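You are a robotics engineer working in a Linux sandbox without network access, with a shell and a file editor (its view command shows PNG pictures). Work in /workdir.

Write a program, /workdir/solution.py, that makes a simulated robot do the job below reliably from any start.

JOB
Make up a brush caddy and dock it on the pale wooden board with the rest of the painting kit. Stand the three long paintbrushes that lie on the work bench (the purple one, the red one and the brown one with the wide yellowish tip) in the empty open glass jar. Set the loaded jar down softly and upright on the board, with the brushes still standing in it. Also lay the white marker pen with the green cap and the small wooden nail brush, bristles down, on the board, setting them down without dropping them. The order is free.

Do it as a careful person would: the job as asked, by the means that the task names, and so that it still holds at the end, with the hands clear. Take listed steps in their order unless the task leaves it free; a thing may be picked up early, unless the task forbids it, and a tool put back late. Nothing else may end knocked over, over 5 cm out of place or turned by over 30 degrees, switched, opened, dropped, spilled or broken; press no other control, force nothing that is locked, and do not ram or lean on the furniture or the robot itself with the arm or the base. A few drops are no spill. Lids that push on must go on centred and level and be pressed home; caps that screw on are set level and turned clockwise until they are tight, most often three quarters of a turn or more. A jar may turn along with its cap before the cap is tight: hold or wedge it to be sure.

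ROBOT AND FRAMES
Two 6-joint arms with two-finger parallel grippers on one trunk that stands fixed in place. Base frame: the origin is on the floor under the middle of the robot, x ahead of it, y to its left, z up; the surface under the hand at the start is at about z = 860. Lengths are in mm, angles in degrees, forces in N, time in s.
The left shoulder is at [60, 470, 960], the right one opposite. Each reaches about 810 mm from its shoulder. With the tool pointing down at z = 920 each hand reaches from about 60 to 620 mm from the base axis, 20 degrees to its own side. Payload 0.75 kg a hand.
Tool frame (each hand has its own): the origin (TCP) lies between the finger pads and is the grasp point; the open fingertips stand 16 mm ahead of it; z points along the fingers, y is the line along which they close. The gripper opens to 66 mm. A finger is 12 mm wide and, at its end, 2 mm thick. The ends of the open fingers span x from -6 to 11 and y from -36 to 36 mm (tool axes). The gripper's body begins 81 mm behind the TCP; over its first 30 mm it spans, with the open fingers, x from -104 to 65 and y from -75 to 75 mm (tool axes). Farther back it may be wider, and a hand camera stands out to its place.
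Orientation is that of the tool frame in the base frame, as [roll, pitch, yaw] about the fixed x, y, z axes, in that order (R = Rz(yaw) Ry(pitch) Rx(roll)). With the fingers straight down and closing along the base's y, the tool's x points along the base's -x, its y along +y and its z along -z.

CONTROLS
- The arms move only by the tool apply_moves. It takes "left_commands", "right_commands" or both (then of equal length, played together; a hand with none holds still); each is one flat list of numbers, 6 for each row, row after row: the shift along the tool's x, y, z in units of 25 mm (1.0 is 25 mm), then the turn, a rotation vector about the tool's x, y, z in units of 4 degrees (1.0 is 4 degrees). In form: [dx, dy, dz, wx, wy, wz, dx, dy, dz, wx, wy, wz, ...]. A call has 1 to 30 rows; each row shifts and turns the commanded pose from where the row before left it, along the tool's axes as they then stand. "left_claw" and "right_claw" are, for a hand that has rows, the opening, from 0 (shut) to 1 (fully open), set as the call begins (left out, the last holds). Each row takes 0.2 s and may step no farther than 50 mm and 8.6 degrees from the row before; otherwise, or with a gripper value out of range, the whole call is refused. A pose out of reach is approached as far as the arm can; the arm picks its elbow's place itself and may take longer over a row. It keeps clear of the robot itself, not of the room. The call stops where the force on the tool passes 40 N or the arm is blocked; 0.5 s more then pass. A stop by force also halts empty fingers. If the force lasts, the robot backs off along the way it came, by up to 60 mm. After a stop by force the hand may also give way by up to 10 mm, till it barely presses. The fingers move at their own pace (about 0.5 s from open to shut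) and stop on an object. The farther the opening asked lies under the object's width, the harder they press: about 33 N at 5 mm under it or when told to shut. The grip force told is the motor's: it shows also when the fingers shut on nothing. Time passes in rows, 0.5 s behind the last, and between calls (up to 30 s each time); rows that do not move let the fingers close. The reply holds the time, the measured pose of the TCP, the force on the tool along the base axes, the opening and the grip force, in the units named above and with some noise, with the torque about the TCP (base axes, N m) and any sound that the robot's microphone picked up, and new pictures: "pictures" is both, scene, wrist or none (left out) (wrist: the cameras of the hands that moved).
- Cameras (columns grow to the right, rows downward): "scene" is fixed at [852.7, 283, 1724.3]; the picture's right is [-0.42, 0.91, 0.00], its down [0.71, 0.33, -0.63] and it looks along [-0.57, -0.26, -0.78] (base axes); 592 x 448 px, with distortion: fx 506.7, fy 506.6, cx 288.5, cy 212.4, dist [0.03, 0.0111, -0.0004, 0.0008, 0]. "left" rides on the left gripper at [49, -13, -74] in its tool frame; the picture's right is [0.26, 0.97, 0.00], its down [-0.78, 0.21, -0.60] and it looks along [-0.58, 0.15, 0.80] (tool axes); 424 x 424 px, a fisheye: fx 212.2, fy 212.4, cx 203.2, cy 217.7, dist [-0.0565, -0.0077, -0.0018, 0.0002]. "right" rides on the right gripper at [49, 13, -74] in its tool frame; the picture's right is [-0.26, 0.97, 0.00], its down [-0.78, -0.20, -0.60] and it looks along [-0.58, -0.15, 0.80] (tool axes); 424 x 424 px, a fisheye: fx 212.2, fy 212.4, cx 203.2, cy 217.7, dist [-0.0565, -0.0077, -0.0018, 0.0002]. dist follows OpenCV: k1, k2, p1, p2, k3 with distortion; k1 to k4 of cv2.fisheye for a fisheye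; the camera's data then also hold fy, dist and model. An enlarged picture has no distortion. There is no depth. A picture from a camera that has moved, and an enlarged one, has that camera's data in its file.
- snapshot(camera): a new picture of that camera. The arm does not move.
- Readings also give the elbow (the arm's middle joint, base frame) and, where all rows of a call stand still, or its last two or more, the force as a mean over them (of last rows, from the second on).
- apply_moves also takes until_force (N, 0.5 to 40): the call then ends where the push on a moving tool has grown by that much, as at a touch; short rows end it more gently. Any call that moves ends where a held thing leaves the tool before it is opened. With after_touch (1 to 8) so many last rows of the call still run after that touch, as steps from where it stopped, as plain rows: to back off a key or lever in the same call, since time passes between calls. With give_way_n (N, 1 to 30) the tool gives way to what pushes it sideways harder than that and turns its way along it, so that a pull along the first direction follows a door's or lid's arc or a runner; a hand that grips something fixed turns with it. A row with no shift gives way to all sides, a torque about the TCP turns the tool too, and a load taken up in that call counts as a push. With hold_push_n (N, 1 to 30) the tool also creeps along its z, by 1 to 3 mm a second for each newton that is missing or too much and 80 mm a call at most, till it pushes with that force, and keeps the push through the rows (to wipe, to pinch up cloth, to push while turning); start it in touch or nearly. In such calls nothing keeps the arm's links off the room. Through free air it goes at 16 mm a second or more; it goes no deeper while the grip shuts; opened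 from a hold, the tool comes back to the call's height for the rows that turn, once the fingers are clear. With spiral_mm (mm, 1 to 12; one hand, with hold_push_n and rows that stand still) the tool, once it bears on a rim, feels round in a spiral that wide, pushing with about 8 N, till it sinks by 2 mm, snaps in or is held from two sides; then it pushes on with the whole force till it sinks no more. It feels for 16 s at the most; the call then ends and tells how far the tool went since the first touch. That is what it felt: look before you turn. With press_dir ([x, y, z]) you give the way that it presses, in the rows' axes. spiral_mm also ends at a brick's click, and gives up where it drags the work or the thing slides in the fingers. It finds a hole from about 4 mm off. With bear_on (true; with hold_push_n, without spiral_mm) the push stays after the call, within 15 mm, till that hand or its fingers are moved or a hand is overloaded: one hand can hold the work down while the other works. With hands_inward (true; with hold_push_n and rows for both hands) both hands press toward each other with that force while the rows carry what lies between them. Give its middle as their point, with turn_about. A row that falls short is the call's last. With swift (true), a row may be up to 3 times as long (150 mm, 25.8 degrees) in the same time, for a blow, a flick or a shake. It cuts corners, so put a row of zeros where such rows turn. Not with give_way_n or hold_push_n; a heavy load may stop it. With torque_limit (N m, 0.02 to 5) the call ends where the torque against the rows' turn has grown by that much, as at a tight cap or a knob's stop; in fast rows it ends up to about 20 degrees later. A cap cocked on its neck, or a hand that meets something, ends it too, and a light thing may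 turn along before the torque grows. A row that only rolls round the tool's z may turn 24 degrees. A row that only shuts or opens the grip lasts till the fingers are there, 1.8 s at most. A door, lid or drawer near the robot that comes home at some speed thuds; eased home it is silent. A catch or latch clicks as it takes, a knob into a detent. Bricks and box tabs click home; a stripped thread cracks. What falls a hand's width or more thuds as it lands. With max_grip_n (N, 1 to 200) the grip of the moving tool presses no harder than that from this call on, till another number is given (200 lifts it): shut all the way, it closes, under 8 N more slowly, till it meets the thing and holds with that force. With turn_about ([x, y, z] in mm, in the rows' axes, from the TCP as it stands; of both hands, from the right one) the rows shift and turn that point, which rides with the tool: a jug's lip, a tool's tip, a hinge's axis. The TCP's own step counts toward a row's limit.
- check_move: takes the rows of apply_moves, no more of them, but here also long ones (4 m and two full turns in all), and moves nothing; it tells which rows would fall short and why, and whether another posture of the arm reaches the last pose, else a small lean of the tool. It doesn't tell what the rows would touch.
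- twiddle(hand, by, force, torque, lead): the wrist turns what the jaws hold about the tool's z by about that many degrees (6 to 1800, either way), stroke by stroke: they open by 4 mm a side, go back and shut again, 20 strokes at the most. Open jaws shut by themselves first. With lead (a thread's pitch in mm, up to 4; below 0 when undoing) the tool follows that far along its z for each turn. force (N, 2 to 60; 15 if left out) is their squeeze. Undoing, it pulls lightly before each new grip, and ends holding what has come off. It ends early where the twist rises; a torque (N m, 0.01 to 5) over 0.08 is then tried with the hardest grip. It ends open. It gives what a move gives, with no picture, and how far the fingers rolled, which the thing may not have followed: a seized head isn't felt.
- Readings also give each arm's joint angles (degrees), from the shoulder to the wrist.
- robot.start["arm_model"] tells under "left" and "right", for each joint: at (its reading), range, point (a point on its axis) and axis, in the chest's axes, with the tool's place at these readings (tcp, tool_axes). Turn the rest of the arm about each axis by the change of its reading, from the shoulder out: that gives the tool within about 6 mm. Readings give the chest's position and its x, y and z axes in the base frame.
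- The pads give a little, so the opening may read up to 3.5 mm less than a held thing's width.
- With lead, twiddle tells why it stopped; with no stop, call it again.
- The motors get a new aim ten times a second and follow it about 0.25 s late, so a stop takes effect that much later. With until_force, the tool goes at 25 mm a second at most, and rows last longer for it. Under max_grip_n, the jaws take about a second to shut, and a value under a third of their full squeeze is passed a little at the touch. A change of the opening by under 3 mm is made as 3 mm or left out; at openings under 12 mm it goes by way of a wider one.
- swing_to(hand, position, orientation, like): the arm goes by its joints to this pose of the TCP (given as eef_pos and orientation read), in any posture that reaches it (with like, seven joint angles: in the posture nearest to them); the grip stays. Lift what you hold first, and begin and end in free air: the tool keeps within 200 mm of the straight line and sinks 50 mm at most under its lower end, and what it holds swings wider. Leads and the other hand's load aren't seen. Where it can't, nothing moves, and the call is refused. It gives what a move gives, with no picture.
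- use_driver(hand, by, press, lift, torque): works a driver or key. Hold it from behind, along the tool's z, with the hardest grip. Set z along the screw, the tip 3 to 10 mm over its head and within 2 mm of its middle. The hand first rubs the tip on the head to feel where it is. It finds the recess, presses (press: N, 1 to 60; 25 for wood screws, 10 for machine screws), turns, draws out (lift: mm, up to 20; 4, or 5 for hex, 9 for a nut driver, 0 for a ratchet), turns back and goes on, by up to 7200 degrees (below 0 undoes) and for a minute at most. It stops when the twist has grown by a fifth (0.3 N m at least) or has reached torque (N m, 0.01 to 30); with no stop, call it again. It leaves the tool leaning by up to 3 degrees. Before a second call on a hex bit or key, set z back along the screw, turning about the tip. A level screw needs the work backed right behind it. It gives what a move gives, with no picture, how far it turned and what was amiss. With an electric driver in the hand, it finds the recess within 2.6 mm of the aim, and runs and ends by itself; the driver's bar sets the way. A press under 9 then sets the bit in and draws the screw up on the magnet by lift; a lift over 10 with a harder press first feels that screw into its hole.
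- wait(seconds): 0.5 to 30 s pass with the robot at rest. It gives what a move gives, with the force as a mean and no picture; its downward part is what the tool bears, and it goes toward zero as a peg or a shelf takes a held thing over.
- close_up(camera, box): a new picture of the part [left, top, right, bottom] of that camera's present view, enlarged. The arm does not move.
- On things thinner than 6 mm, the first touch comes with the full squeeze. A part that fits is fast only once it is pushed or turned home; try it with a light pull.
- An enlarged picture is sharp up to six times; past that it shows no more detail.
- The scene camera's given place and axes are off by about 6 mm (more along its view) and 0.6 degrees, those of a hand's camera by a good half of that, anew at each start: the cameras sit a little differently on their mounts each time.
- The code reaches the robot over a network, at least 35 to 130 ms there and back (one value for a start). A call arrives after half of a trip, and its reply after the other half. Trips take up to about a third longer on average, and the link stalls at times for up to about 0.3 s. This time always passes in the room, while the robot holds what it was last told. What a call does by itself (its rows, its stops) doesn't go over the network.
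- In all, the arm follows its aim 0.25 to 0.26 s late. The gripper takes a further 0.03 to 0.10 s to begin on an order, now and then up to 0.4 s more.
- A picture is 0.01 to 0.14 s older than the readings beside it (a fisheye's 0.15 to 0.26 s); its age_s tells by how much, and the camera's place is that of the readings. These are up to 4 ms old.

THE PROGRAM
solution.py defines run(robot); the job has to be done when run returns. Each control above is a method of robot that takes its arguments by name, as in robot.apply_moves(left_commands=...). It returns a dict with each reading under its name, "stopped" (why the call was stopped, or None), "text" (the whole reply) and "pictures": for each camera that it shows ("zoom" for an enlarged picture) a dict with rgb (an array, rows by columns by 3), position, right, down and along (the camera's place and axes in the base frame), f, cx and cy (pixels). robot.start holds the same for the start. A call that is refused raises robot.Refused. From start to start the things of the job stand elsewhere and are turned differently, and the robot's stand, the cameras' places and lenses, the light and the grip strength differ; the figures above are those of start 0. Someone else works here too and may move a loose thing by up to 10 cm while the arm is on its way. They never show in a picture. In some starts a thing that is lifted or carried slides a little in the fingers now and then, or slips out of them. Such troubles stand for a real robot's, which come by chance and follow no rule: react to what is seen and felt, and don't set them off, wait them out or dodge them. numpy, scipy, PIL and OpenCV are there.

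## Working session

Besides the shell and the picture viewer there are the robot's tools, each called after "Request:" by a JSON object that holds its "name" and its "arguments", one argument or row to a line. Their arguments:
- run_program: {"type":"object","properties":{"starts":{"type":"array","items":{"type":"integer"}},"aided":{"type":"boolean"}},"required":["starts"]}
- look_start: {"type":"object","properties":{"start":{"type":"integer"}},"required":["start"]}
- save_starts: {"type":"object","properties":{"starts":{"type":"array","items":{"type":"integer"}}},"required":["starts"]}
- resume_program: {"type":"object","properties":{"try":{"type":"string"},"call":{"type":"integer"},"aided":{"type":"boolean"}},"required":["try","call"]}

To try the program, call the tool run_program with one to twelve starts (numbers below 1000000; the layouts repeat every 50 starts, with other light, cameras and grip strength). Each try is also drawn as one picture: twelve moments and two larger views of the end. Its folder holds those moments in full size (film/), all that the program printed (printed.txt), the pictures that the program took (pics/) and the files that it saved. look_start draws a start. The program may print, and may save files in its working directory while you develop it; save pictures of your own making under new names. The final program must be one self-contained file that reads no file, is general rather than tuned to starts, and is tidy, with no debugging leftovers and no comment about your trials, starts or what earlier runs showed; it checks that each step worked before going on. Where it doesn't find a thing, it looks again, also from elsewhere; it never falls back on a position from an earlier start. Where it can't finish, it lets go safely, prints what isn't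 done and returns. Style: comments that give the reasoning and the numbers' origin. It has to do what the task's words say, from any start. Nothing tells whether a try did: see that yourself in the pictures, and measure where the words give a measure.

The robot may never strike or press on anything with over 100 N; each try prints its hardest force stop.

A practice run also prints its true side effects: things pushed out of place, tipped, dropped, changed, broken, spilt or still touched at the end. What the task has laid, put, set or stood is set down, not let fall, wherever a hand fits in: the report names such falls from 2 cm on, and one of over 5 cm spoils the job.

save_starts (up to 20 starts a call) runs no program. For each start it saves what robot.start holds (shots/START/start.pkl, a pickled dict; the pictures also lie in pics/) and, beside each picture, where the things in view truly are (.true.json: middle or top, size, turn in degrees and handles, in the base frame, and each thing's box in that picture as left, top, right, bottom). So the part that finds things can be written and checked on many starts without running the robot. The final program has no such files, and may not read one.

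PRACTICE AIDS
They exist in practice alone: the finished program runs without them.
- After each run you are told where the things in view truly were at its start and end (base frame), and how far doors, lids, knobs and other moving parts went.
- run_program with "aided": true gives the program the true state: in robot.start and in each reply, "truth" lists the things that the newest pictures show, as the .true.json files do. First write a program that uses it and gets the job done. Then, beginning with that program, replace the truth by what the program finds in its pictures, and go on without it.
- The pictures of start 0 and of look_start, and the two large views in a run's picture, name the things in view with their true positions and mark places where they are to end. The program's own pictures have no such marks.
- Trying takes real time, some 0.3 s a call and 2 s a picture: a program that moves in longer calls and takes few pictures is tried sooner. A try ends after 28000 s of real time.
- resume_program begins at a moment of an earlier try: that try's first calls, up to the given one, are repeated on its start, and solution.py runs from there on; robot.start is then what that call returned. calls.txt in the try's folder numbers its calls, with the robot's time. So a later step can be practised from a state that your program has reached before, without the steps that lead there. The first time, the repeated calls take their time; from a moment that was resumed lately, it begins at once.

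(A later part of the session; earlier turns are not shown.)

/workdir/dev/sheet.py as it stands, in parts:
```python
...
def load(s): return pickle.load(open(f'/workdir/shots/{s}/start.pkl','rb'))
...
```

View /workdir/view/a.png

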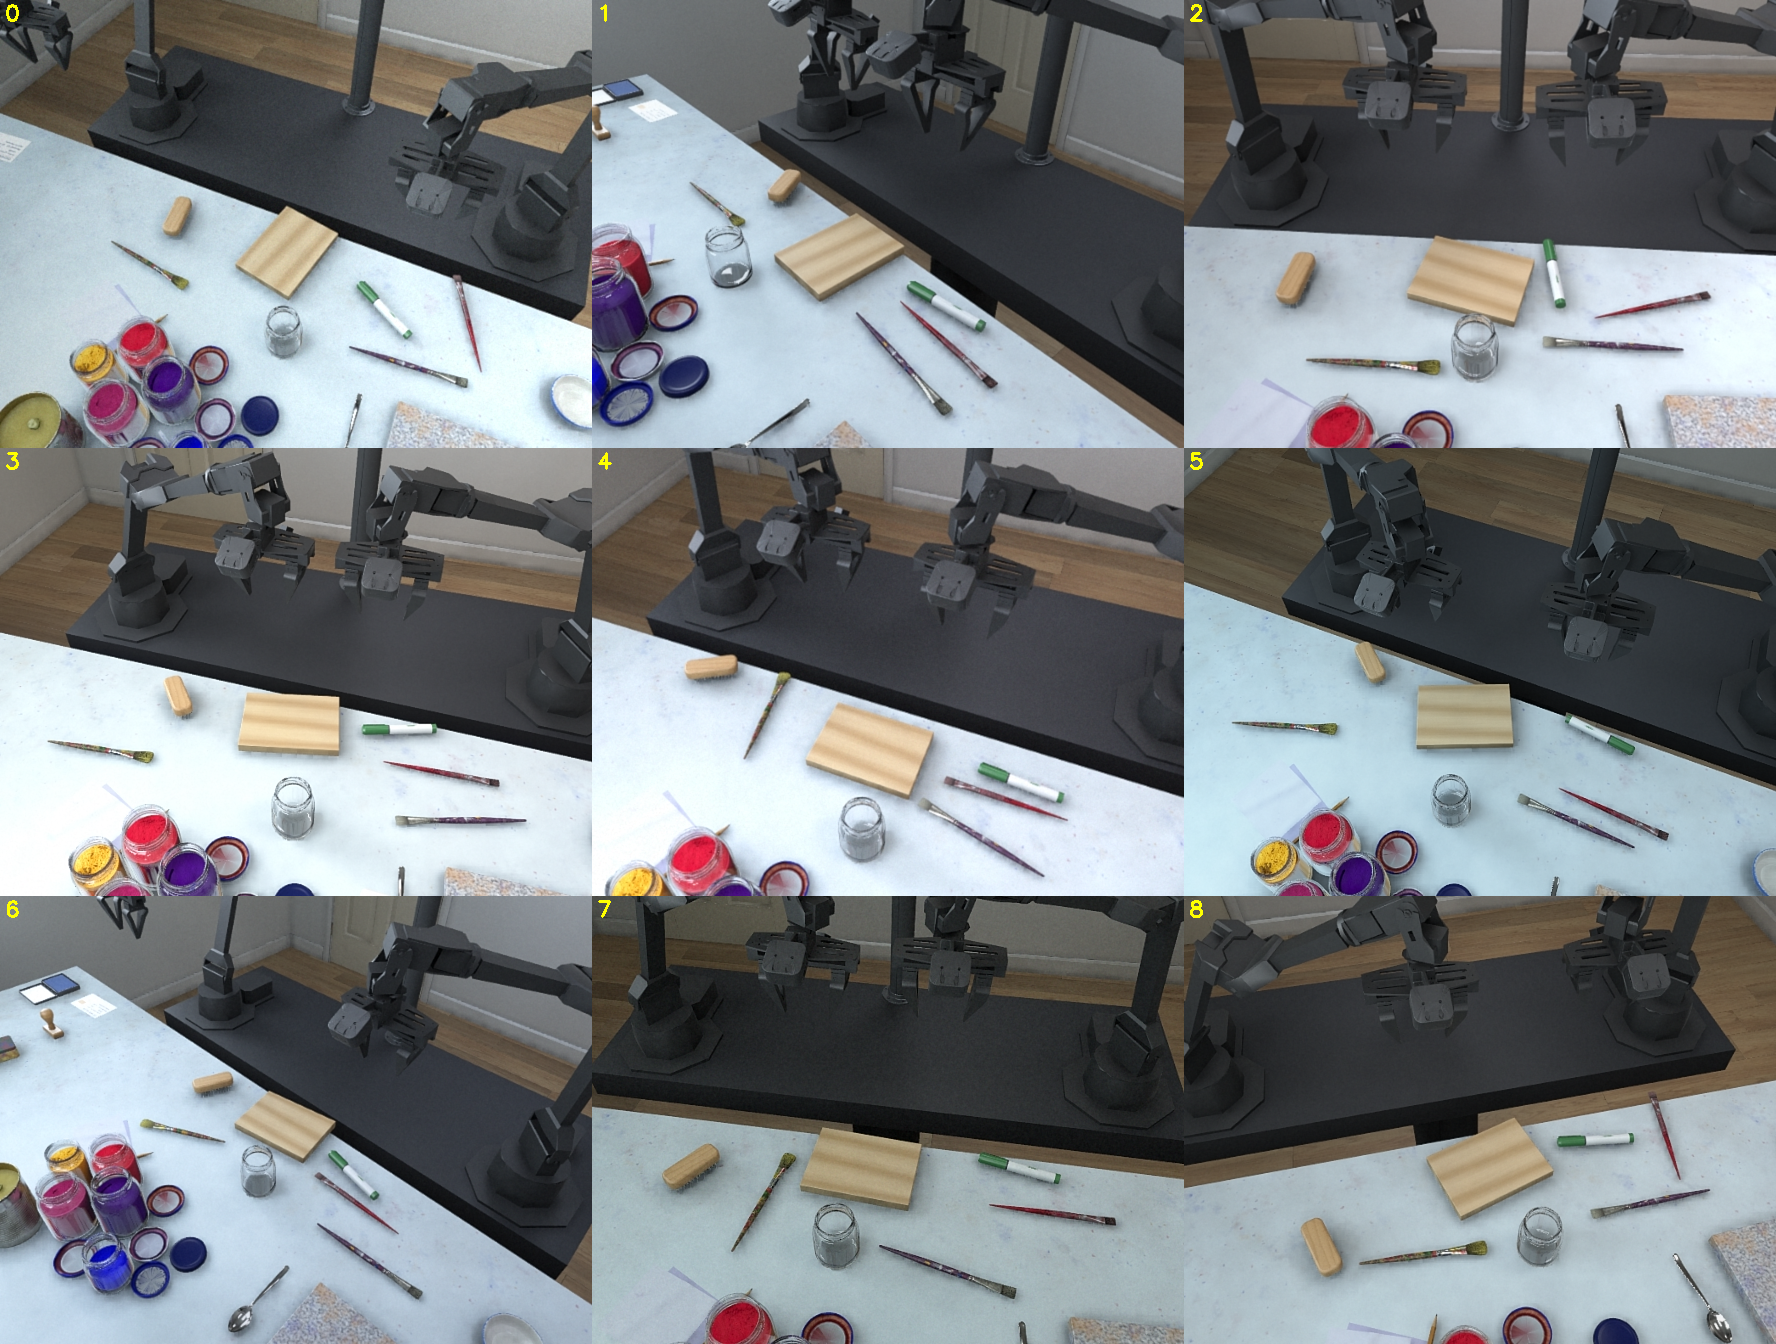

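View /workdir/view/b.png

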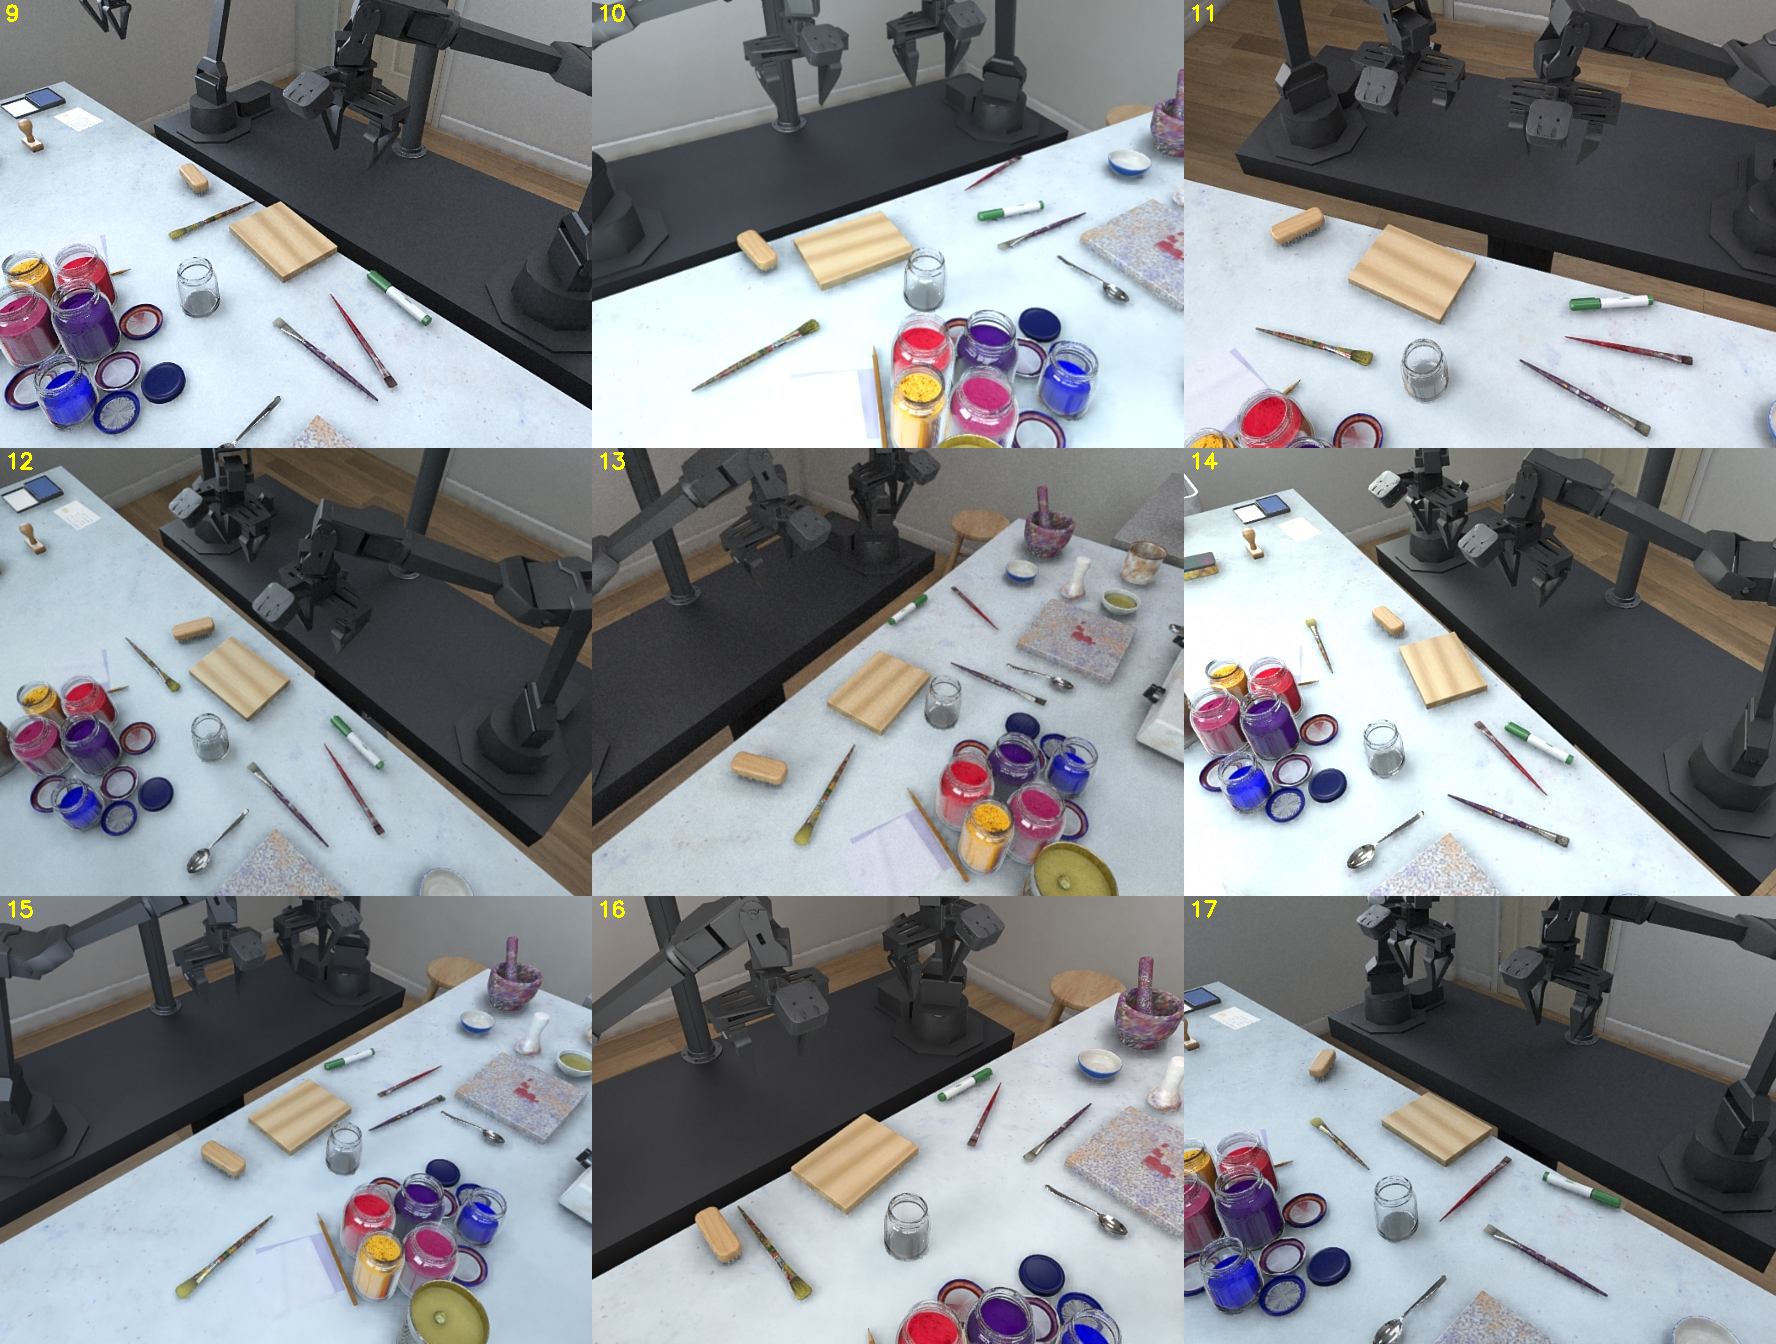

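```bash
cd /workdir; python3 - <<'E'
import json,pickle
names=['open empty jar','birch painting panel','purple flat brush','red flat brush','wide bristle brush','marker pen','nail brush']
import collections
S=collections.defaultdict(set)
for s in range(40):
    T={}
    for c in ['scene','left','right']:
        for t in json.load(open(f'shots/{s}/pics/000_{c}.true.json'))['things']: T.setdefault(t['name'],t)
    d=pickle.load(open(f'shots/{s}/start.pkl','rb'))
    for n,t in T.items(): S[n].add((tuple(t.get('size',[])),tuple(t.get('foot_top_z',[])),t.get('tilt')))
    p=d['pictures']
    print(s,d['left_eef_pos'],d['right_eef_pos'],d['chest position'],p['scene']['f'],p['scene']['rgb'].shape,p['scene']['model'],p['left']['f'],p['left']['rgb'].shape,p['left']['model'], [T[n]['centre'][:2] for n in ['navy jar lid','pigment spoon'] if n in T])
for n,v in S.items(): print(n,v)
E
```

```text
0 [315.3, 275.6, 1133.1] [300.4, -470.4, 1158.5] [-0.0, 0.0, 960.1] 506.7 (448, 592, 3) radial 212.2 (424, 424, 3) fisheye [[634.0, 131.0], [600.0, 275.0]]
1 [309.2, 174.0, 1132.0] [276.4, -88.6, 1132.0] [-0.0, 0.0, 960.1] 535.5 (448, 592, 3) radial 212.2 (424, 424, 3) fisheye []
2 [269.4, 108.4, 1131.9] [257.9, -133.6, 1132.6] [-0.1, 0.0, 960.2] 552.5 (448, 592, 3) radial 212.2 (424, 424, 3) fisheye [[584.0, 31.0], [550.0, 175.0]]
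3 [267.9, 113.0, 1131.7] [281.2, -72.0, 1131.6] [0.1, -0.2, 960.1] 547.8 (448, 592, 3) radial 212.2 (424, 424, 3) fisheye []
4 [268.4, 111.4, 1132.1] [260.4, -127.7, 1132.2] [-0.1, 0.0, 960.1] 559.1 (448, 592, 3) radial 212.2 (424, 424, 3) fisheye []
5 [272.7, 99.0, 1132.1] [308.1, -175.0, 1133.1] [0.0, -0.0, 960.0] 543.3 (448, 592, 3) radial 212.2 (424, 424, 3) fisheye [[634.0, 31.0], [600.0, 175.0]]
6 [275.4, 223.1, 1133.6] [300.7, -470.1, 1158.5] [0.1, 0.0, 960.1] 468.8 (448, 592, 3) radial 212.2 (424, 424, 3) fisheye [[600.0, 275.0]]
7 [265.3, 117.4, 1132.2] [275.5, -90.1, 1131.8] [-0.0, -0.2, 960.1] 551.1 (448, 592, 3) radial 212.2 (424, 424, 3) fisheye []
8 [281.0, 216.4, 1133.0] [283.4, -61.9, 1131.1] [-0.0, 0.2, 960.2] 553.6 (448, 592, 3) radial 212.2 (424, 424, 3) fisheye []
9 [300.8, 187.9, 1133.0] [300.3, -470.0, 1157.9] [0.1, 0.0, 960.0] 487.9 (448, 592, 3) radial 212.2 (424, 424, 3) fisheye [[634.0, 131.0], [600.0, 275.0]]
10 [273.2, 98.0, 1132.5] [260.5, -127.5, 1132.5] [-0.1, 0.0, 960.3] 532.2 (448, 592, 3) radial 212.2 (424, 424, 3) fisheye [[634.0, 81.0]]
11 [278.1, 84.7, 1132.2] [260.7, -126.6, 1131.9] [0.0, -0.1, 959.9] 566.0 (448, 592, 3) radial 212.2 (424, 424, 3) fisheye []
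12 [310.6, 171.3, 1132.7] [276.8, -88.3, 1132.2] [-0.1, 0.1, 959.8] 464.0 (448, 592, 3) radial 212.2 (424, 424, 3) fisheye [[634.0, 81.0], [600.0, 225.0]]
13 [288.0, 207.1, 1133.1] [284.2, -60.0, 1133.0] [0.1, -0.1, 960.0] 473.0 (448, 592, 3) radial 212.2 (424, 424, 3) fisheye []
14 [260.8, 126.9, 1133.0] [273.5, -96.2, 1132.5] [0.1, -0.2, 959.9] 497.9 (448, 592, 3) radial 212.2 (424, 424, 3) fisheye []
15 [273.7, 97.6, 1132.1] [271.2, -102.8, 1131.9] [-0.2, -0.0, 960.0] 473.3 (448, 592, 3) radial 212.2 (424, 424, 3) fisheye []
16 [289.3, 204.9, 1153.5] [285.2, -54.9, 1131.3] [-0.0, -0.0, 959.8] 555.8 (448, 592, 3) radial 212.2 (424, 424, 3) fisheye [[600.0, 275.0]]
17 [280.2, 217.1, 1132.4] [281.1, -72.8, 1131.7] [0.1, -0.1, 960.2] 515.4 (448, 592, 3) radial 212.2 (424, 424, 3) fisheye []
18 [280.3, 75.2, 1131.7] [265.7, -115.6, 1133.0] [-0.1, -0.0, 960.0] 626.3 (448, 592, 3) radial 212.2 (424, 424, 3) fisheye [[634.0, 31.0], [600.0, 175.0]]
19 [266.5, 114.7, 1132.4] [260.3, -127.7, 1132.4] [-0.1, 0.1, 960.0] 537.5 (448, 592, 3) radial 212.2 (424, 424, 3) fisheye [[584.0, 31.0], [550.0, 175.0]]
20 [282.2, 67.9, 1131.9] [309.7, -172.7, 1133.2] [0.1, 0.2, 960.1] 608.7 (448, 592, 3) radial 212.2 (424, 424, 3) fisheye []
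21 [269.2, 108.0, 1132.1] [270.0, -105.0, 1131.8] [0.2, -0.0, 960.0] 517.5 (448, 592, 3) radial 212.2 (424, 424, 3) fisheye []
22 [267.1, 113.6, 1132.2] [260.7, -128.3, 1153.9] [0.1, -0.0, 960.0] 551.5 (448, 592, 3) radial 212.2 (424, 424, 3) fisheye [[584.0, 31.0], [550.0, 175.0]]
23 [309.6, 172.3, 1132.9] [263.9, -121.0, 1132.9] [0.1, 0.0, 959.9] 508.5 (448, 592, 3) radial 212.2 (424, 424, 3) fisheye [[584.0, 81.0], [550.0, 225.0]]
24 [274.2, 96.2, 1131.7] [267.2, -112.7, 1132.7] [0.0, -0.0, 959.9] 468.7 (448, 592, 3) radial 212.2 (424, 424, 3) fisheye [[584.0, 31.0], [550.0, 175.0]]
25 [271.6, 102.3, 1132.3] [276.3, -90.0, 1131.8] [-0.2, 0.1, 960.2] 448.8 (448, 592, 3) radial 212.2 (424, 424, 3) fisheye []
26 [263.8, 121.4, 1132.2] [284.1, -60.3, 1131.2] [0.1, 0.1, 960.1] 425.9 (448, 592, 3) radial 212.2 (424, 424, 3) fisheye []
27 [268.7, 110.7, 1132.0] [275.7, -91.4, 1132.0] [-0.0, -0.1, 960.1] 507.8 (448, 592, 3) radial 212.2 (424, 424, 3) fisheye [[600.0, 175.0]]
28 [276.4, 89.8, 1132.0] [258.9, -130.3, 1132.4] [-0.1, 0.3, 960.1] 582.9 (448, 592, 3) radial 212.2 (424, 424, 3) fisheye [[634.0, 31.0], [600.0, 175.0]]
29 [279.4, 79.9, 1131.4] [294.9, -196.1, 1165.3] [0.0, 0.1, 960.1] 438.1 (448, 592, 3) radial 212.2 (424, 424, 3) fisheye [[600.0, 125.0]]
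30 [254.4, 140.0, 1157.0] [278.9, -80.9, 1132.0] [0.1, -0.1, 960.0] 493.5 (448, 592, 3) radial 212.2 (424, 424, 3) fisheye [[584.0, 131.0]]
31 [262.0, 125.5, 1132.4] [274.5, -93.8, 1132.0] [0.0, 0.1, 960.0] 541.4 (448, 592, 3) radial 212.2 (424, 424, 3) fisheye []
32 [268.0, 111.2, 1132.5] [276.2, -88.9, 1131.8] [0.1, 0.1, 960.1] 582.8 (448, 592, 3) radial 212.2 (424, 424, 3) fisheye []
33 [266.5, 116.0, 1158.5] [281.7, -70.5, 1131.4] [0.1, -0.1, 960.0] 533.8 (448, 592, 3) radial 212.2 (424, 424, 3) fisheye []
34 [282.8, 213.8, 1133.7] [300.5, -469.9, 1158.0] [0.1, -0.1, 959.9] 620.7 (448, 592, 3) radial 212.2 (424, 424, 3) fisheye [[584.0, 131.0], [550.0, 275.0]]
35 [264.6, 119.9, 1132.7] [281.8, -70.5, 1131.3] [-0.0, 0.0, 959.9] 554.2 (448, 592, 3) radial 212.2 (424, 424, 3) fisheye []
36 [298.3, 191.6, 1159.1] [300.1, -470.3, 1158.0] [-0.0, 0.0, 960.1] 467.0 (448, 592, 3) radial 212.2 (424, 424, 3) fisheye []
37 [280.9, 75.1, 1131.6] [256.1, -135.4, 1132.5] [-0.1, -0.0, 959.9] 587.3 (448, 592, 3) radial 212.2 (424, 424, 3) fisheye []
38 [274.0, 96.9, 1131.8] [258.6, -131.5, 1133.0] [0.1, 0.2, 960.0] 467.3 (448, 592, 3) radial 212.2 (424, 424, 3) fisheye [[584.0, 31.0], [550.0, 175.0]]
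39 [283.5, 213.6, 1132.6] [273.7, -94.2, 1131.9] [-0.0, 0.1, 959.9] 546.9 (448, 592, 3) radial 212.2 (424, 424, 3) fisheye [[634.0, 131.0], [600.0, 275.0]]
purple flat brush {((206.0, 16.0, 10.0), (859.0, 871.0), 1)}
open empty jar {((67.0, 67.0, 86.0), (860.0, 946.0), 0)}
red flat brush {((194.0, 14.0, 9.0), (860.0, 870.0), 0)}
wide bristle brush {((199.0, 22.0, 10.0), (859.0, 871.0), 0)}
birch painting panel {((180.0, 130.0, 18.0), (860.0, 878.0), 0)}
marker pen {((135.0, 20.0, 18.0), (860.0, 878.0), 0)}
nail brush {((95.0, 36.0, 34.0), (860.0, 894.0), 0)}
batch stamp {((62.0, 32.0, 78.0), (860.0, 938.0), 0)}
recipe card {((), (), None)}
pigment spoon {((140.0, 29.0, 14.0), (860.0, 874.0), 0)}
weighing dish {((85.0, 83.0, 30.0), (860.0, 890.0), 0)}
granite grinding slab {((200.0, 200.0, 20.0), (860.0, 880.0), 0)}
navy jar lid {((64.0, 63.0, 10.0), (860.0, 870.0), 0)}
red-stained jar lid {((70.0, 69.0, 10.0), (860.0, 870.0), 180)}
red pigment jar {((83.0, 83.0, 115.0), (860.0, 975.0), 0)}
violet pigment jar {((83.0, 83.0, 115.0), (860.0, 975.0), 0)}
pencil {((172.0, 7.0, 6.0), (860.0, 866.0), 0)}
lilac tissue {((), (), None)}
white tissue {((), (), None)}
dried dye root {((14.0, 4.0, 4.0), (950.0, 954.0), 0), ((18.0, 2.0, 2.0), (950.0, 952.0), 0)}
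ochre pigment jar {((67.0, 67.0, 116.0), (860.0, 976.0), 0)}
sponge {((), (), None)}
```

```bash
cd /workdir; cat > dev/probe_head.py <<'E'
import numpy as np, cv2, pickle
from scipy.spatial.transform import Rotation as Rot
LOG=[]
def pose(r,h):
    return np.array(r[h+'_eef_pos']), Rot.from_euler('xyz',r[h+'_orientation'],degrees=True).as_matrix()
def project(c,P):
    d=np.atleast_2d(P)-c['position']
    x,y,z=d@c['right'],d@c['down'],d@c['along']
    return np.stack([c['cx']+c['f']*x/z,c['cy']+c['f']*y/z],-1)
def rec(tag,r):
    LOG.append((tag,r)); return r
def save():
    pickle.dump(LOG,open('log.pkl','wb'))
def rows(p0,R0,p1,R1,step=30,turn=6):
    rv=Rot.from_matrix(R0.T@R1).as_rotvec()
    n=int(max(1,np.ceil(np.linalg.norm(p1-p0)/step),np.ceil(np.degrees(np.linalg.norm(rv))/turn)))
    out=[];R=R0
    for i in range(n):
        out+=list(R.T@(p1-p0)/n/25)+list(np.degrees(rv)/n/4)
        R=R@Rot.from_rotvec(rv/n).as_matrix()
    return [float(v) for v in out]
DOWN=np.diag([-1.,1,-1])
def Rz(a): return Rot.from_euler('z',a,degrees=True).as_matrix()
def Ry(a): return Rot.from_euler('y',a,degrees=True).as_matrix()
E
cat dev/probe_head.py > solution.py; cat >> solution.py <<'E'
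def run(robot):
    s=rec('start',robot.start)
    print(s.keys())
    T={t['name']:t for t in (s['truth']['things'] if isinstance(s['truth'],dict) else s['truth'])}
    c=s['pictures']['scene']
    for n,w in [('open empty jar',40),('purple flat brush',65),('red flat brush',60),('wide bristle brush',55),('marker pen',45),('nail brush',35),('birch painting panel',65)]:
        u,v=project(c,np.array(T[n]['centre']))[0]
        r=rec(n,robot.close_up(camera='scene',box=[int(u-w),int(v-w),int(u+w),int(v+w)]))
        z=r['pictures']['zoom']; print(n,r['t'] if 't' in r else None,{k:(v if k!='rgb' else v.shape) for k,v in z.items()})
    print(r['text'])
    h='left'
    p,R=pose(s,h)
    for k in range(3):
        r=rec('zero',robot.apply_moves(left_commands=[0]*6)); print(r['t'],r['left_eef_pos'],r['left_orientation'],r['left_force'])
    print(r['text'])
    for cl in [0.6,0.3,0.14,0.0]:
        r=rec('claw',robot.apply_moves(left_commands=[0]*18,left_claw=cl,pictures='wrist')); print(r['t'],r['left_finger_gap'],r['left_grasp_force'])
    for tgt,Rt in [([365,255,1000],DOWN),([365,255,940],DOWN),([365,255,937],DOWN),([365,255,934],DOWN),([365,255,937],DOWN),([365,255,940],DOWN),([365,255,943],DOWN),([368,255,943],DOWN),([371,255,943],DOWN),([374,255,943],DOWN),([374,258,943],DOWN),([374,261,943],DOWN),([374,264,943],DOWN),([450,255,1000],DOWN),([450,255,1000],Rz(-90)@DOWN),([450,255,1000],Rz(-40)@DOWN),([450,200,1050],Rz(-40)@Ry(-65)@DOWN)]:
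        tgt=np.array(tgt,float)
        r=rec('mv',robot.apply_moves(left_commands=rows(p,R,tgt,Rt),left_claw=1.0,pictures='both' if np.linalg.norm(tgt-p)>10 or not np.allclose(R,Rt) else 'none'))
        p,R=tgt,Rt
        pm,Rm=pose(r,h)
        print(r['t'],tgt,'err',(pm-p).round(1),np.degrees(Rot.from_matrix(Rm@R.T).as_rotvec()).round(1),r['left_force'],r['left_joint angles'],r['stopped'])
        r=rec('w',robot.wait(seconds=0.5)); pm,Rm=pose(r,h)
        print('     then',(pm-p).round(1),r['left_force'])
    save()
E
```

```text
(no output)
```

Request:
{"name": "run_program", "arguments": {
  "starts": [0],
  "aided": true
}}

```text
start 0: the program ran to its end; ended at 50 s after 48 calls; force stops 0; side effects: none; picture: runs/003_start0/film.png
truly, at the start (base frame, mm): purple flat brush middle [450.0, 325.0, 865.0], turned 97.0 degrees; open empty jar middle [501.0, 111.0, 903.0], turned -76.0 degrees; red flat brush middle [321.0, 403.0, 865.0], turned -155.0 degrees; wide bristle brush middle [465.0, -208.0, 865.0], turned 83.0 degrees; birch painting panel middle [322.0, 36.0, 869.0], turned -10.0 degrees; marker pen middle [365.0, 255.0, 869.0], turned -119.0 degrees; nail brush middle [349.0, -208.0, 877.0], turned 12.0 degrees; batch stamp middle [480.0, -670.0, 899.0], turned -90.0 degrees; recipe card middle [330.0, -730.0, 860.0], its own corners [[288.0, -669.0, 860.0], [297.0, -796.0, 860.0], [372.0, -791.0, 860.0], [363.0, -664.0, 860.0]], 100% lying open; pigment spoon middle [600.0, 275.0, 867.0], turned 5.0 degrees; weighing dish middle [400.0, 590.0, 875.0], turned -90.0 degrees; granite grinding slab middle [615.0, 435.0, 870.0], turned -87.0 degrees; navy jar lid middle [634.0, 131.0, 865.0], turned -90.0 degrees
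truly, at the end (base frame, mm): purple flat brush middle [450.0, 325.0, 865.0], turned 97.0 degrees; open empty jar middle [501.0, 111.0, 903.0], turned -76.0 degrees; red flat brush middle [321.0, 403.0, 865.0], turned -155.0 degrees; wide bristle brush middle [465.0, -208.0, 865.0], turned 83.0 degrees; birch painting panel middle [322.0, 36.0, 869.0], turned -10.0 degrees; marker pen middle [365.0, 255.0, 869.0], turned -119.0 degrees; nail brush middle [349.0, -208.0, 877.0], turned 12.0 degrees; navy jar lid middle [634.0, 131.0, 865.0], turned -90.0 degrees; pigment spoon middle [600.0, 275.0, 867.0], turned 5.0 degrees; red-stained jar lid middle [597.0, 13.0, 865.0], turned 90.0 degrees; violet-stained jar lid middle [671.0, 68.0, 865.0], turned 90.0 degrees; blue-stained jar lid middle [705.0, 124.0, 865.0], turned 90.0 degrees; violet pigment jar middle [670.0, -8.0, 917.0], turned -90.0 degrees; granite grinding slab middle [615.0, 435.0, 870.0], turned -87.0 degrees; blue pigment jar middle [742.0, 72.0, 903.0], turned -90.0 degrees; red pigment jar middle [632.0, -83.0, 917.0], turned -90.0 degrees
-0.4 -0.5  0.1] [2.7, -1.8, 7.6] [35.3, 6.9, 0.0, 104.5, 0.1, 68.0, 35.3] None
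     then [ 2.5 -2.8  4.1] [3.0, -1.0, 6.9]
16.7 [365. 255. 934.] err [ 2.3 -2.6  4.8] [-0.4 -0.5  0.1] [3.0, -2.7, 8.6] [35.3, 7.0, 0.0, 104.8, 0.1, 67.5, 35.3] None
     then [ 2.1 -2.5  4.5] [2.3, -1.6, 6.9]
18.6 [365. 255. 937.] err [ 2.  -2.3  1.3] [-0.4 -0.5  0.1] [-0.3, 0.8, 1.3] [35.3, 7.1, 0.0, 104.9, 0.1, 67.5, 35.3] None
     then [ 1.7 -2.1  1.3] [-1.5, 1.3, 0.2]
20.5 [365. 255. 940.] err [ 0.2 -1.  -1.7] [-0.  -0.   0.1] [-0.2, 0.5, -2.3] [35.3, 7.1, 0.0, 104.9, 0.1, 68.0, 35.3] None
     then [ 0.1 -1.  -1.7] [-1.0, 0.3, -1.9]
22.4 [365. 255. 943.] err [-1.4  0.  -4.4] [0.3 0.5 0.1] [-4.5, 3.5, -5.2] [35.3, 7.1, 0.0, 104.9, 0.1, 68.6, 35.3] None
     then [-1.2  0.  -4.2] [-3.7, 2.0, -4.3]
24.4 [368. 255. 943.] err [-1.5  0.3 -2.6] [0.1 0.2 0.1] [-11.1, 6.7, -6.2] [35.0, 7.1, 0.0, 104.5, 0.1, 68.7, 35.0] None
     then [-1.2  0.2 -2.2] [-10.1, 6.6, -4.9]
26.4 [371. 255. 943.] err [-2.8 -0.1 -0.7] [-0.1  0.  -0. ] [-13.2, 7.6, -4.1] [34.9, 7.1, 0.0, 104.1, 0.1, 68.8, 34.8] None
     then [-2.5 -0.2 -0.4] [-12.0, 7.7, -4.7]
28.3 [374. 255. 943.] err [-2.8 -0.1 -0.6] [-0.1 -0.1 -0. ] [-13.4, 9.0, -4.4] [34.6, 7.4, 0.0, 103.6, 0.1, 68.9, 34.5] None
     then [-2.3  0.2 -0.1] [-13.0, 7.1, -2.9]
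30.2 [374. 258. 943.] err [-1.1 -1.1 -0.1] [-0.1  0.  -0. ] [-9.1, 5.2, -3.7] [34.2, 7.5, 0.0, 103.4, 0.1, 69.1, 34.1] None
     then [-0.9 -1.1  0.1] [-8.6, 5.4, -2.5]
32.1 [374. 261. 943.] err [ 0.6 -2.3  0.4] [-0.1 -0.   0.1] [-3.4, 0.9, -1.5] [33.8, 7.5, 0.0, 103.3, 0.1, 69.1, 33.8] None
     then [ 0.7 -2.1  0.4] [-2.2, 1.3, -2.0]
34.2 [374. 264. 943.] err [ 1.9 -2.9  0.3] [-0.1 -0.   0.1] [7.6, -6.4, 2.5] [33.4, 7.5, 0.0, 103.3, 0.1, 69.1, 33.4] None
     then [ 1.5 -2.1 -0.4] [7.3, -6.1, 2.7]
36.7 [ 450.  255. 1000.] err [-2.9  2.2  0. ] [-0.1  0.  -0. ] [-16.8, 8.6, -6.7] [28.7, 16.7, 0.0, 79.2, 0.1, 84.2, 28.7] None
     then [-2.1  2.1  0.3] [-16.8, 8.1, -6.6]
41.5 [ 450.  255. 1000.] err [-0.4  0.7  0.9] [-0.2  0.2  0.6] [-6.8, 4.5, -2.2] [28.7, 17.3, 0.0, 78.0, 0.2, 84.7, -60.7] None
     then [-0.3  0.5  0.7] [4.5, -3.2, 5.8]
45.1 [ 450.  255. 1000.] err [-0.3 -0.2  0.5] [-0.1 -0.  -0.4] [4.7, -2.8, 5.4] [28.9, 17.4, 0.0, 78.1, 0.1, 84.6, -11.6] None
     then [-0.4 -0.3  0.3] [4.8, -3.1, 4.0]
49.3 [ 450.  200. 1050.] err [ 2.9 -1.1 -6.3] [ 0.5  0.9 -0.1] [14.0, -6.0, -1.2] [31.3, -5.5, 0.0, 121.9, 90.7, 7.9, -94.4] None
     then [ 2.9 -1.1 -6.3] [11.6, -4.8, -0.7]
```

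```bash
cd /workdir; ls runs/003_start0 runs/003_start0/pics | head -80 | tr '\n' ' '; head -c 5000 runs/003_start0/printed.txt; python3 - <<'E'
import pickle,numpy as np,cv2
L=pickle.load(open('runs/003_start0/log.pkl','rb'))
ims=[r['pictures']['zoom']['rgb'][:,:,::-1] for t,r in L if 'zoom' in r.get('pictures',{})]
ims=[cv2.resize(i,(448,448)) for i in ims]+[np.zeros((448,448,3),np.uint8)]
cv2.imwrite('view/a.png',np.vstack([np.hstack(ims[:4]),np.hstack(ims[4:8])]))
ims=[r['pictures']['left']['rgb'][:,:,::-1] for t,r in L[1:] if 'left' in r.get('pictures',{})]
print(len(ims))
ims=ims[1:4]+ims[4:6]+ims[-4:-3]+ims[-2:]
cv2.imwrite('view/b.png',np.vstack([np.hstack(ims[:4]),np.hstack(ims[4:8])]))
E
```

```text
runs/003_start0: calls.txt film film.png log.pkl pics printed.txt solution.py  runs/003_start0/pics: 000_left.json 000_left.png 000_right.json 000_right.png 000_scene.json 000_scene.png 001_zoom.json 001_zoom.png 002_zoom.json 002_zoom.png 003_zoom.json 003_zoom.png 004_zoom.json 004_zoom.png 005_zoom.json 005_zoom.png 006_zoom.json 006_zoom.png 007_zoom.json 007_zoom.png 011_left.json 011_left.png 012_left.json 012_left.png 014_left.json 014_left.png 015_left.json 015_left.png 016_left.json 016_left.png 016_scene.json 016_scene.png 018_left.json 018_left.png 018_scene.json 018_scene.png 046_left.json 046_left.png 046_scene.json 046_scene.png 048_left.json 048_left.png 048_scene.json 048_scene.png 050_left.json 050_left.png 050_scene.json 050_scene.png 052_left.json 052_left.png 052_scene.json 052_scene.png dict_keys(['stopped', 'text', 't', 'left_eef_pos', 'left_orientation', 'left_force', 'left_moment', 'left_finger_gap', 'left_grasp_force', 'left_joint angles', 'left_elbow', 'right_eef_pos', 'right_orientation', 'right_force', 'right_moment', 'right_finger_gap',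 'right_grasp_force', 'right_joint angles', 'right_elbow', 'chest position', 'chest axes', 'truth', 'pictures', 'arm_model'])
open empty jar None {'position': array([ 852.7,  283. , 1724.3]), 'right': array([-0.4211,  0.907 ,  0.    ]), 'down': array([ 0.7064,  0.328 , -0.6272]), 'along': array([-0.5689, -0.2641, -0.7789]), 'f': 2866.1, 'cx': 327.2, 'cy': -450.1, 'age_s': 0.024, 'rgb': (450, 592, 3)}
purple flat brush None {'position': array([ 852.7,  283. , 1724.3]), 'right': array([-0.4211,  0.907 ,  0.    ]), 'down': array([ 0.7064,  0.328 , -0.6272]), 'along': array([-0.5689, -0.2641, -0.7789]), 'f': 1766.9, 'cx': -114.8, 'cy': -304.1, 'age_s': 0.034, 'rgb': (450, 592, 3)}
red flat brush None {'position': array([ 852.7,  283. , 1724.3]), 'right': array([-0.4211,  0.907 ,  0.    ]), 'down': array([ 0.7064,  0.328 , -0.6272]), 'along': array([-0.5689, -0.2641, -0.7789]), 'f': 1909.4, 'cx': -371.7, 'cy': -182.0, 'age_s': 0.041, 'rgb': (450, 592, 3)}
wide bristle brush None {'position': array([ 852.7,  283. , 1724.3]), 'right': array([-0.4211,  0.907 ,  0.    ]), 'down': array([ 0.7064,  0.328 , -0.6272]), 'along': array([-0.5689, -0.2641, -0.7789]), 'f': 2078.4, 'cx': 870.6, 'cy': 13.7, 'age_s': 0.028, 'rgb': (450, 592, 3)}
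marker pen None {'position': array([ 852.7,  283. , 1724.3]), 'right': array([-0.4211,  0.907 ,  0.    ]), 'down': array([ 0.7064,  0.328 , -0.6272]), 'along': array([-0.5689, -0.2641, -0.7789]), 'f': 2542.3, 'cx': -181.6, 'cy': -258.3, 'age_s': 0.035, 'rgb': (450, 592, 3)}
nail brush None {'position': array([ 852.7,  283. , 1724.3]), 'right': array([-0.4211,  0.907 ,  0.    ]), 'down': array([ 0.7064,  0.328 , -0.6272]), 'along': array([-0.5689, -0.2641, -0.7789]), 'f': 3260.8, 'cx': 1006.1, 'cy': 182.8, 'age_s': 0.056, 'rgb': (450, 592, 3)}
birch painting panel None {'position': array([ 852.7,  283. , 1724.3]), 'right': array([-0.4211,  0.907 ,  0.    ]), 'down': array([ 0.7064,  0.328 , -0.6272]), 'along': array([-0.5689, -0.2641, -0.7789]), 'f': 1756.6, 'cx': 297.7, 'cy': 91.4, 'age_s': 0.043, 'rgb': (450, 592, 3)}
3.47 times; it has an f, cx and cy of its own
1.7 [315.3, 275.6, 1133.1] [179.6, -0.4, -180.0] [2.4, -3.5, 4.0]
2.5 [315.4, 275.7, 1133.0] [179.6, -0.4, -180.0] [1.5, -1.4, 3.0]
3.3 [315.4, 275.7, 1133.0] [179.6, -0.4, -180.0] [2.4, -2.8, 1.8]
t: 3.3
left_eef_pos: [315.4, 275.7, 1133.0]
left_orientation: [179.6, -0.4, -180.0]
left_force: [2.4, -2.8, 1.8]
left_mean force: [1.87, -2.1, 3.22]
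left_moment: [0.21, 0.26, 0.01]
left_finger_gap: 65.9
left_grasp_force: 0.0
left_joint angles: [37.3, -5.5, 0.0, 82.3, 0.0, 103.7, 37.2]
left_elbow: [83.9, 451.8, 1264.0]
right_eef_pos: [300.4, -470.3, 1158.5]
right_orientation: [-179.7, -0.4, 179.9]
right_force: [-0.4, -2.1, 0.3]
right_mean force: [-0.52, -1.23, -0.43]
right_moment: [0.1, -0.03, 0.09]
right_finger_gap: 65.9
right_grasp_force: 0.1
right_joint angles: [0.2, -19.2, 0.0, 90.7, -0.3, 108.9, 0.1]
right_elbow: [17.1, -470.0, 1263.0]
left joints allow a turn about the tool's z of: [210.0, -130.0]
chest position: [-0.0, 0.0, 960.1]
chest axes: [[1.0, 0.0, 0.0], [0.0, 1.0, 0.0], [0.0, 0.0, 1.0]]
4.7 40.0 0.0
6.1 20.2 0.1
7.6 10.1 0.0
9.0 0.0 25.6
10.6 [ 365.  255. 1000.] err [-1.  -3.4  5.4] [-0.4 -0.5  0.1] [2.7, -3.4, 7.1] [35.7, 3.3, 0.0, 96.5, 0.0, 79.7, 35.7] None
     then [-0.7 -3.6  4.2] [2.4, -2.1, 7.5]
12.8 [365. 255. 940.] err [ 1.6 -2.6  5.3] [-0.4 -0.5  0.1] [2.2, -2.9, 6.3] [35.3, 6.6, 0.0, 104.1, 0.0, 68.7, 35.4] None
     then [ 2.2 -2.5  3.4] [2.3, -1.8, 7.4]
14.8 [365. 255. 937.] err [ 2.6 -2.9  4.5] [-0.4 -0.5  0.1] [2.7, -1.8, 7.6] [35.3, 6.9, 0.0, 104.5, 0.1, 68.0, 35.3] None
     then [ 2.5 -2.8  4.1] [3.0, -1.0, 6.9]
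16.7 [365. 255. 934.] err [ 2.3 -2.6  4.8] [-0.4 -0.5  0.1] [3.0, -2.7, 8.6] [35.3, 7.0, 0.0, 104.8, 0.1, 67.5, 35.3] None
     then [ 2.1 -2.5  4.5] [2.3, -1.6, 6.9]
18.6 [365. 255. 937.] err [ 2.  -2.3  1.3] [-0.4 -0.5  0.1] [-0.3, 0.8, 1.3] [35.3, 7.1, 0.0, 104.9, 0.1, 67.5, 35.3] None
     then [ 1.7 -2.1  1.3] [-1.5, 1.3, 0.2]
20.5 [365. 255. 940.] err [ 0.2 -1.  -1.7] [-0.  -0.   0.1] [-0.2, 0.5, -2.3] [35.3, 7.1, 0.0, 104.9, 0.1, 68.0, 35.3] None
     then [ 0.1 -1.  -1.7] [-1.0, 0.3, -1.9]
22.4 [365. 255. 943.] err [-1.4  0.  -4.4] [0.3 0.5 0.1] [-4.5, 3.5, -5.2] [35.3, 7.1, 0.0, 104.9, 0.1, 68.6, 35.3] None
     then [-1.2  0.  -4.2] [-3.7, 2.0, -4.3]
24.4 [368. 255. 943.] err [-1.5  0.3 -2.6] [0.1 0.2 0.1] [-11.1, 6.7, -6.2] [35.0, 7.1, 0.0, 104.5, 0.1, 68.7, 35.0] None
     then [-1.2  0.2 -2.2] [-10.1, 6.6, -4.9]
26.4 [371. 255. 943.] err [-2.8 -0.1 -0.7] [-0.1  0.  -0. ] [-13.2, 7.6, -4.1] [34.9, 7.1, 0.0, 104.1, 0.1, 68.8, 34.8] None
     then [-2.5 -0.2 -0.4] [-12.0, 7.7, -4.7]
28.3 [374. 255. 943.] err [-2.8 -0.1 -0.6] [10
```

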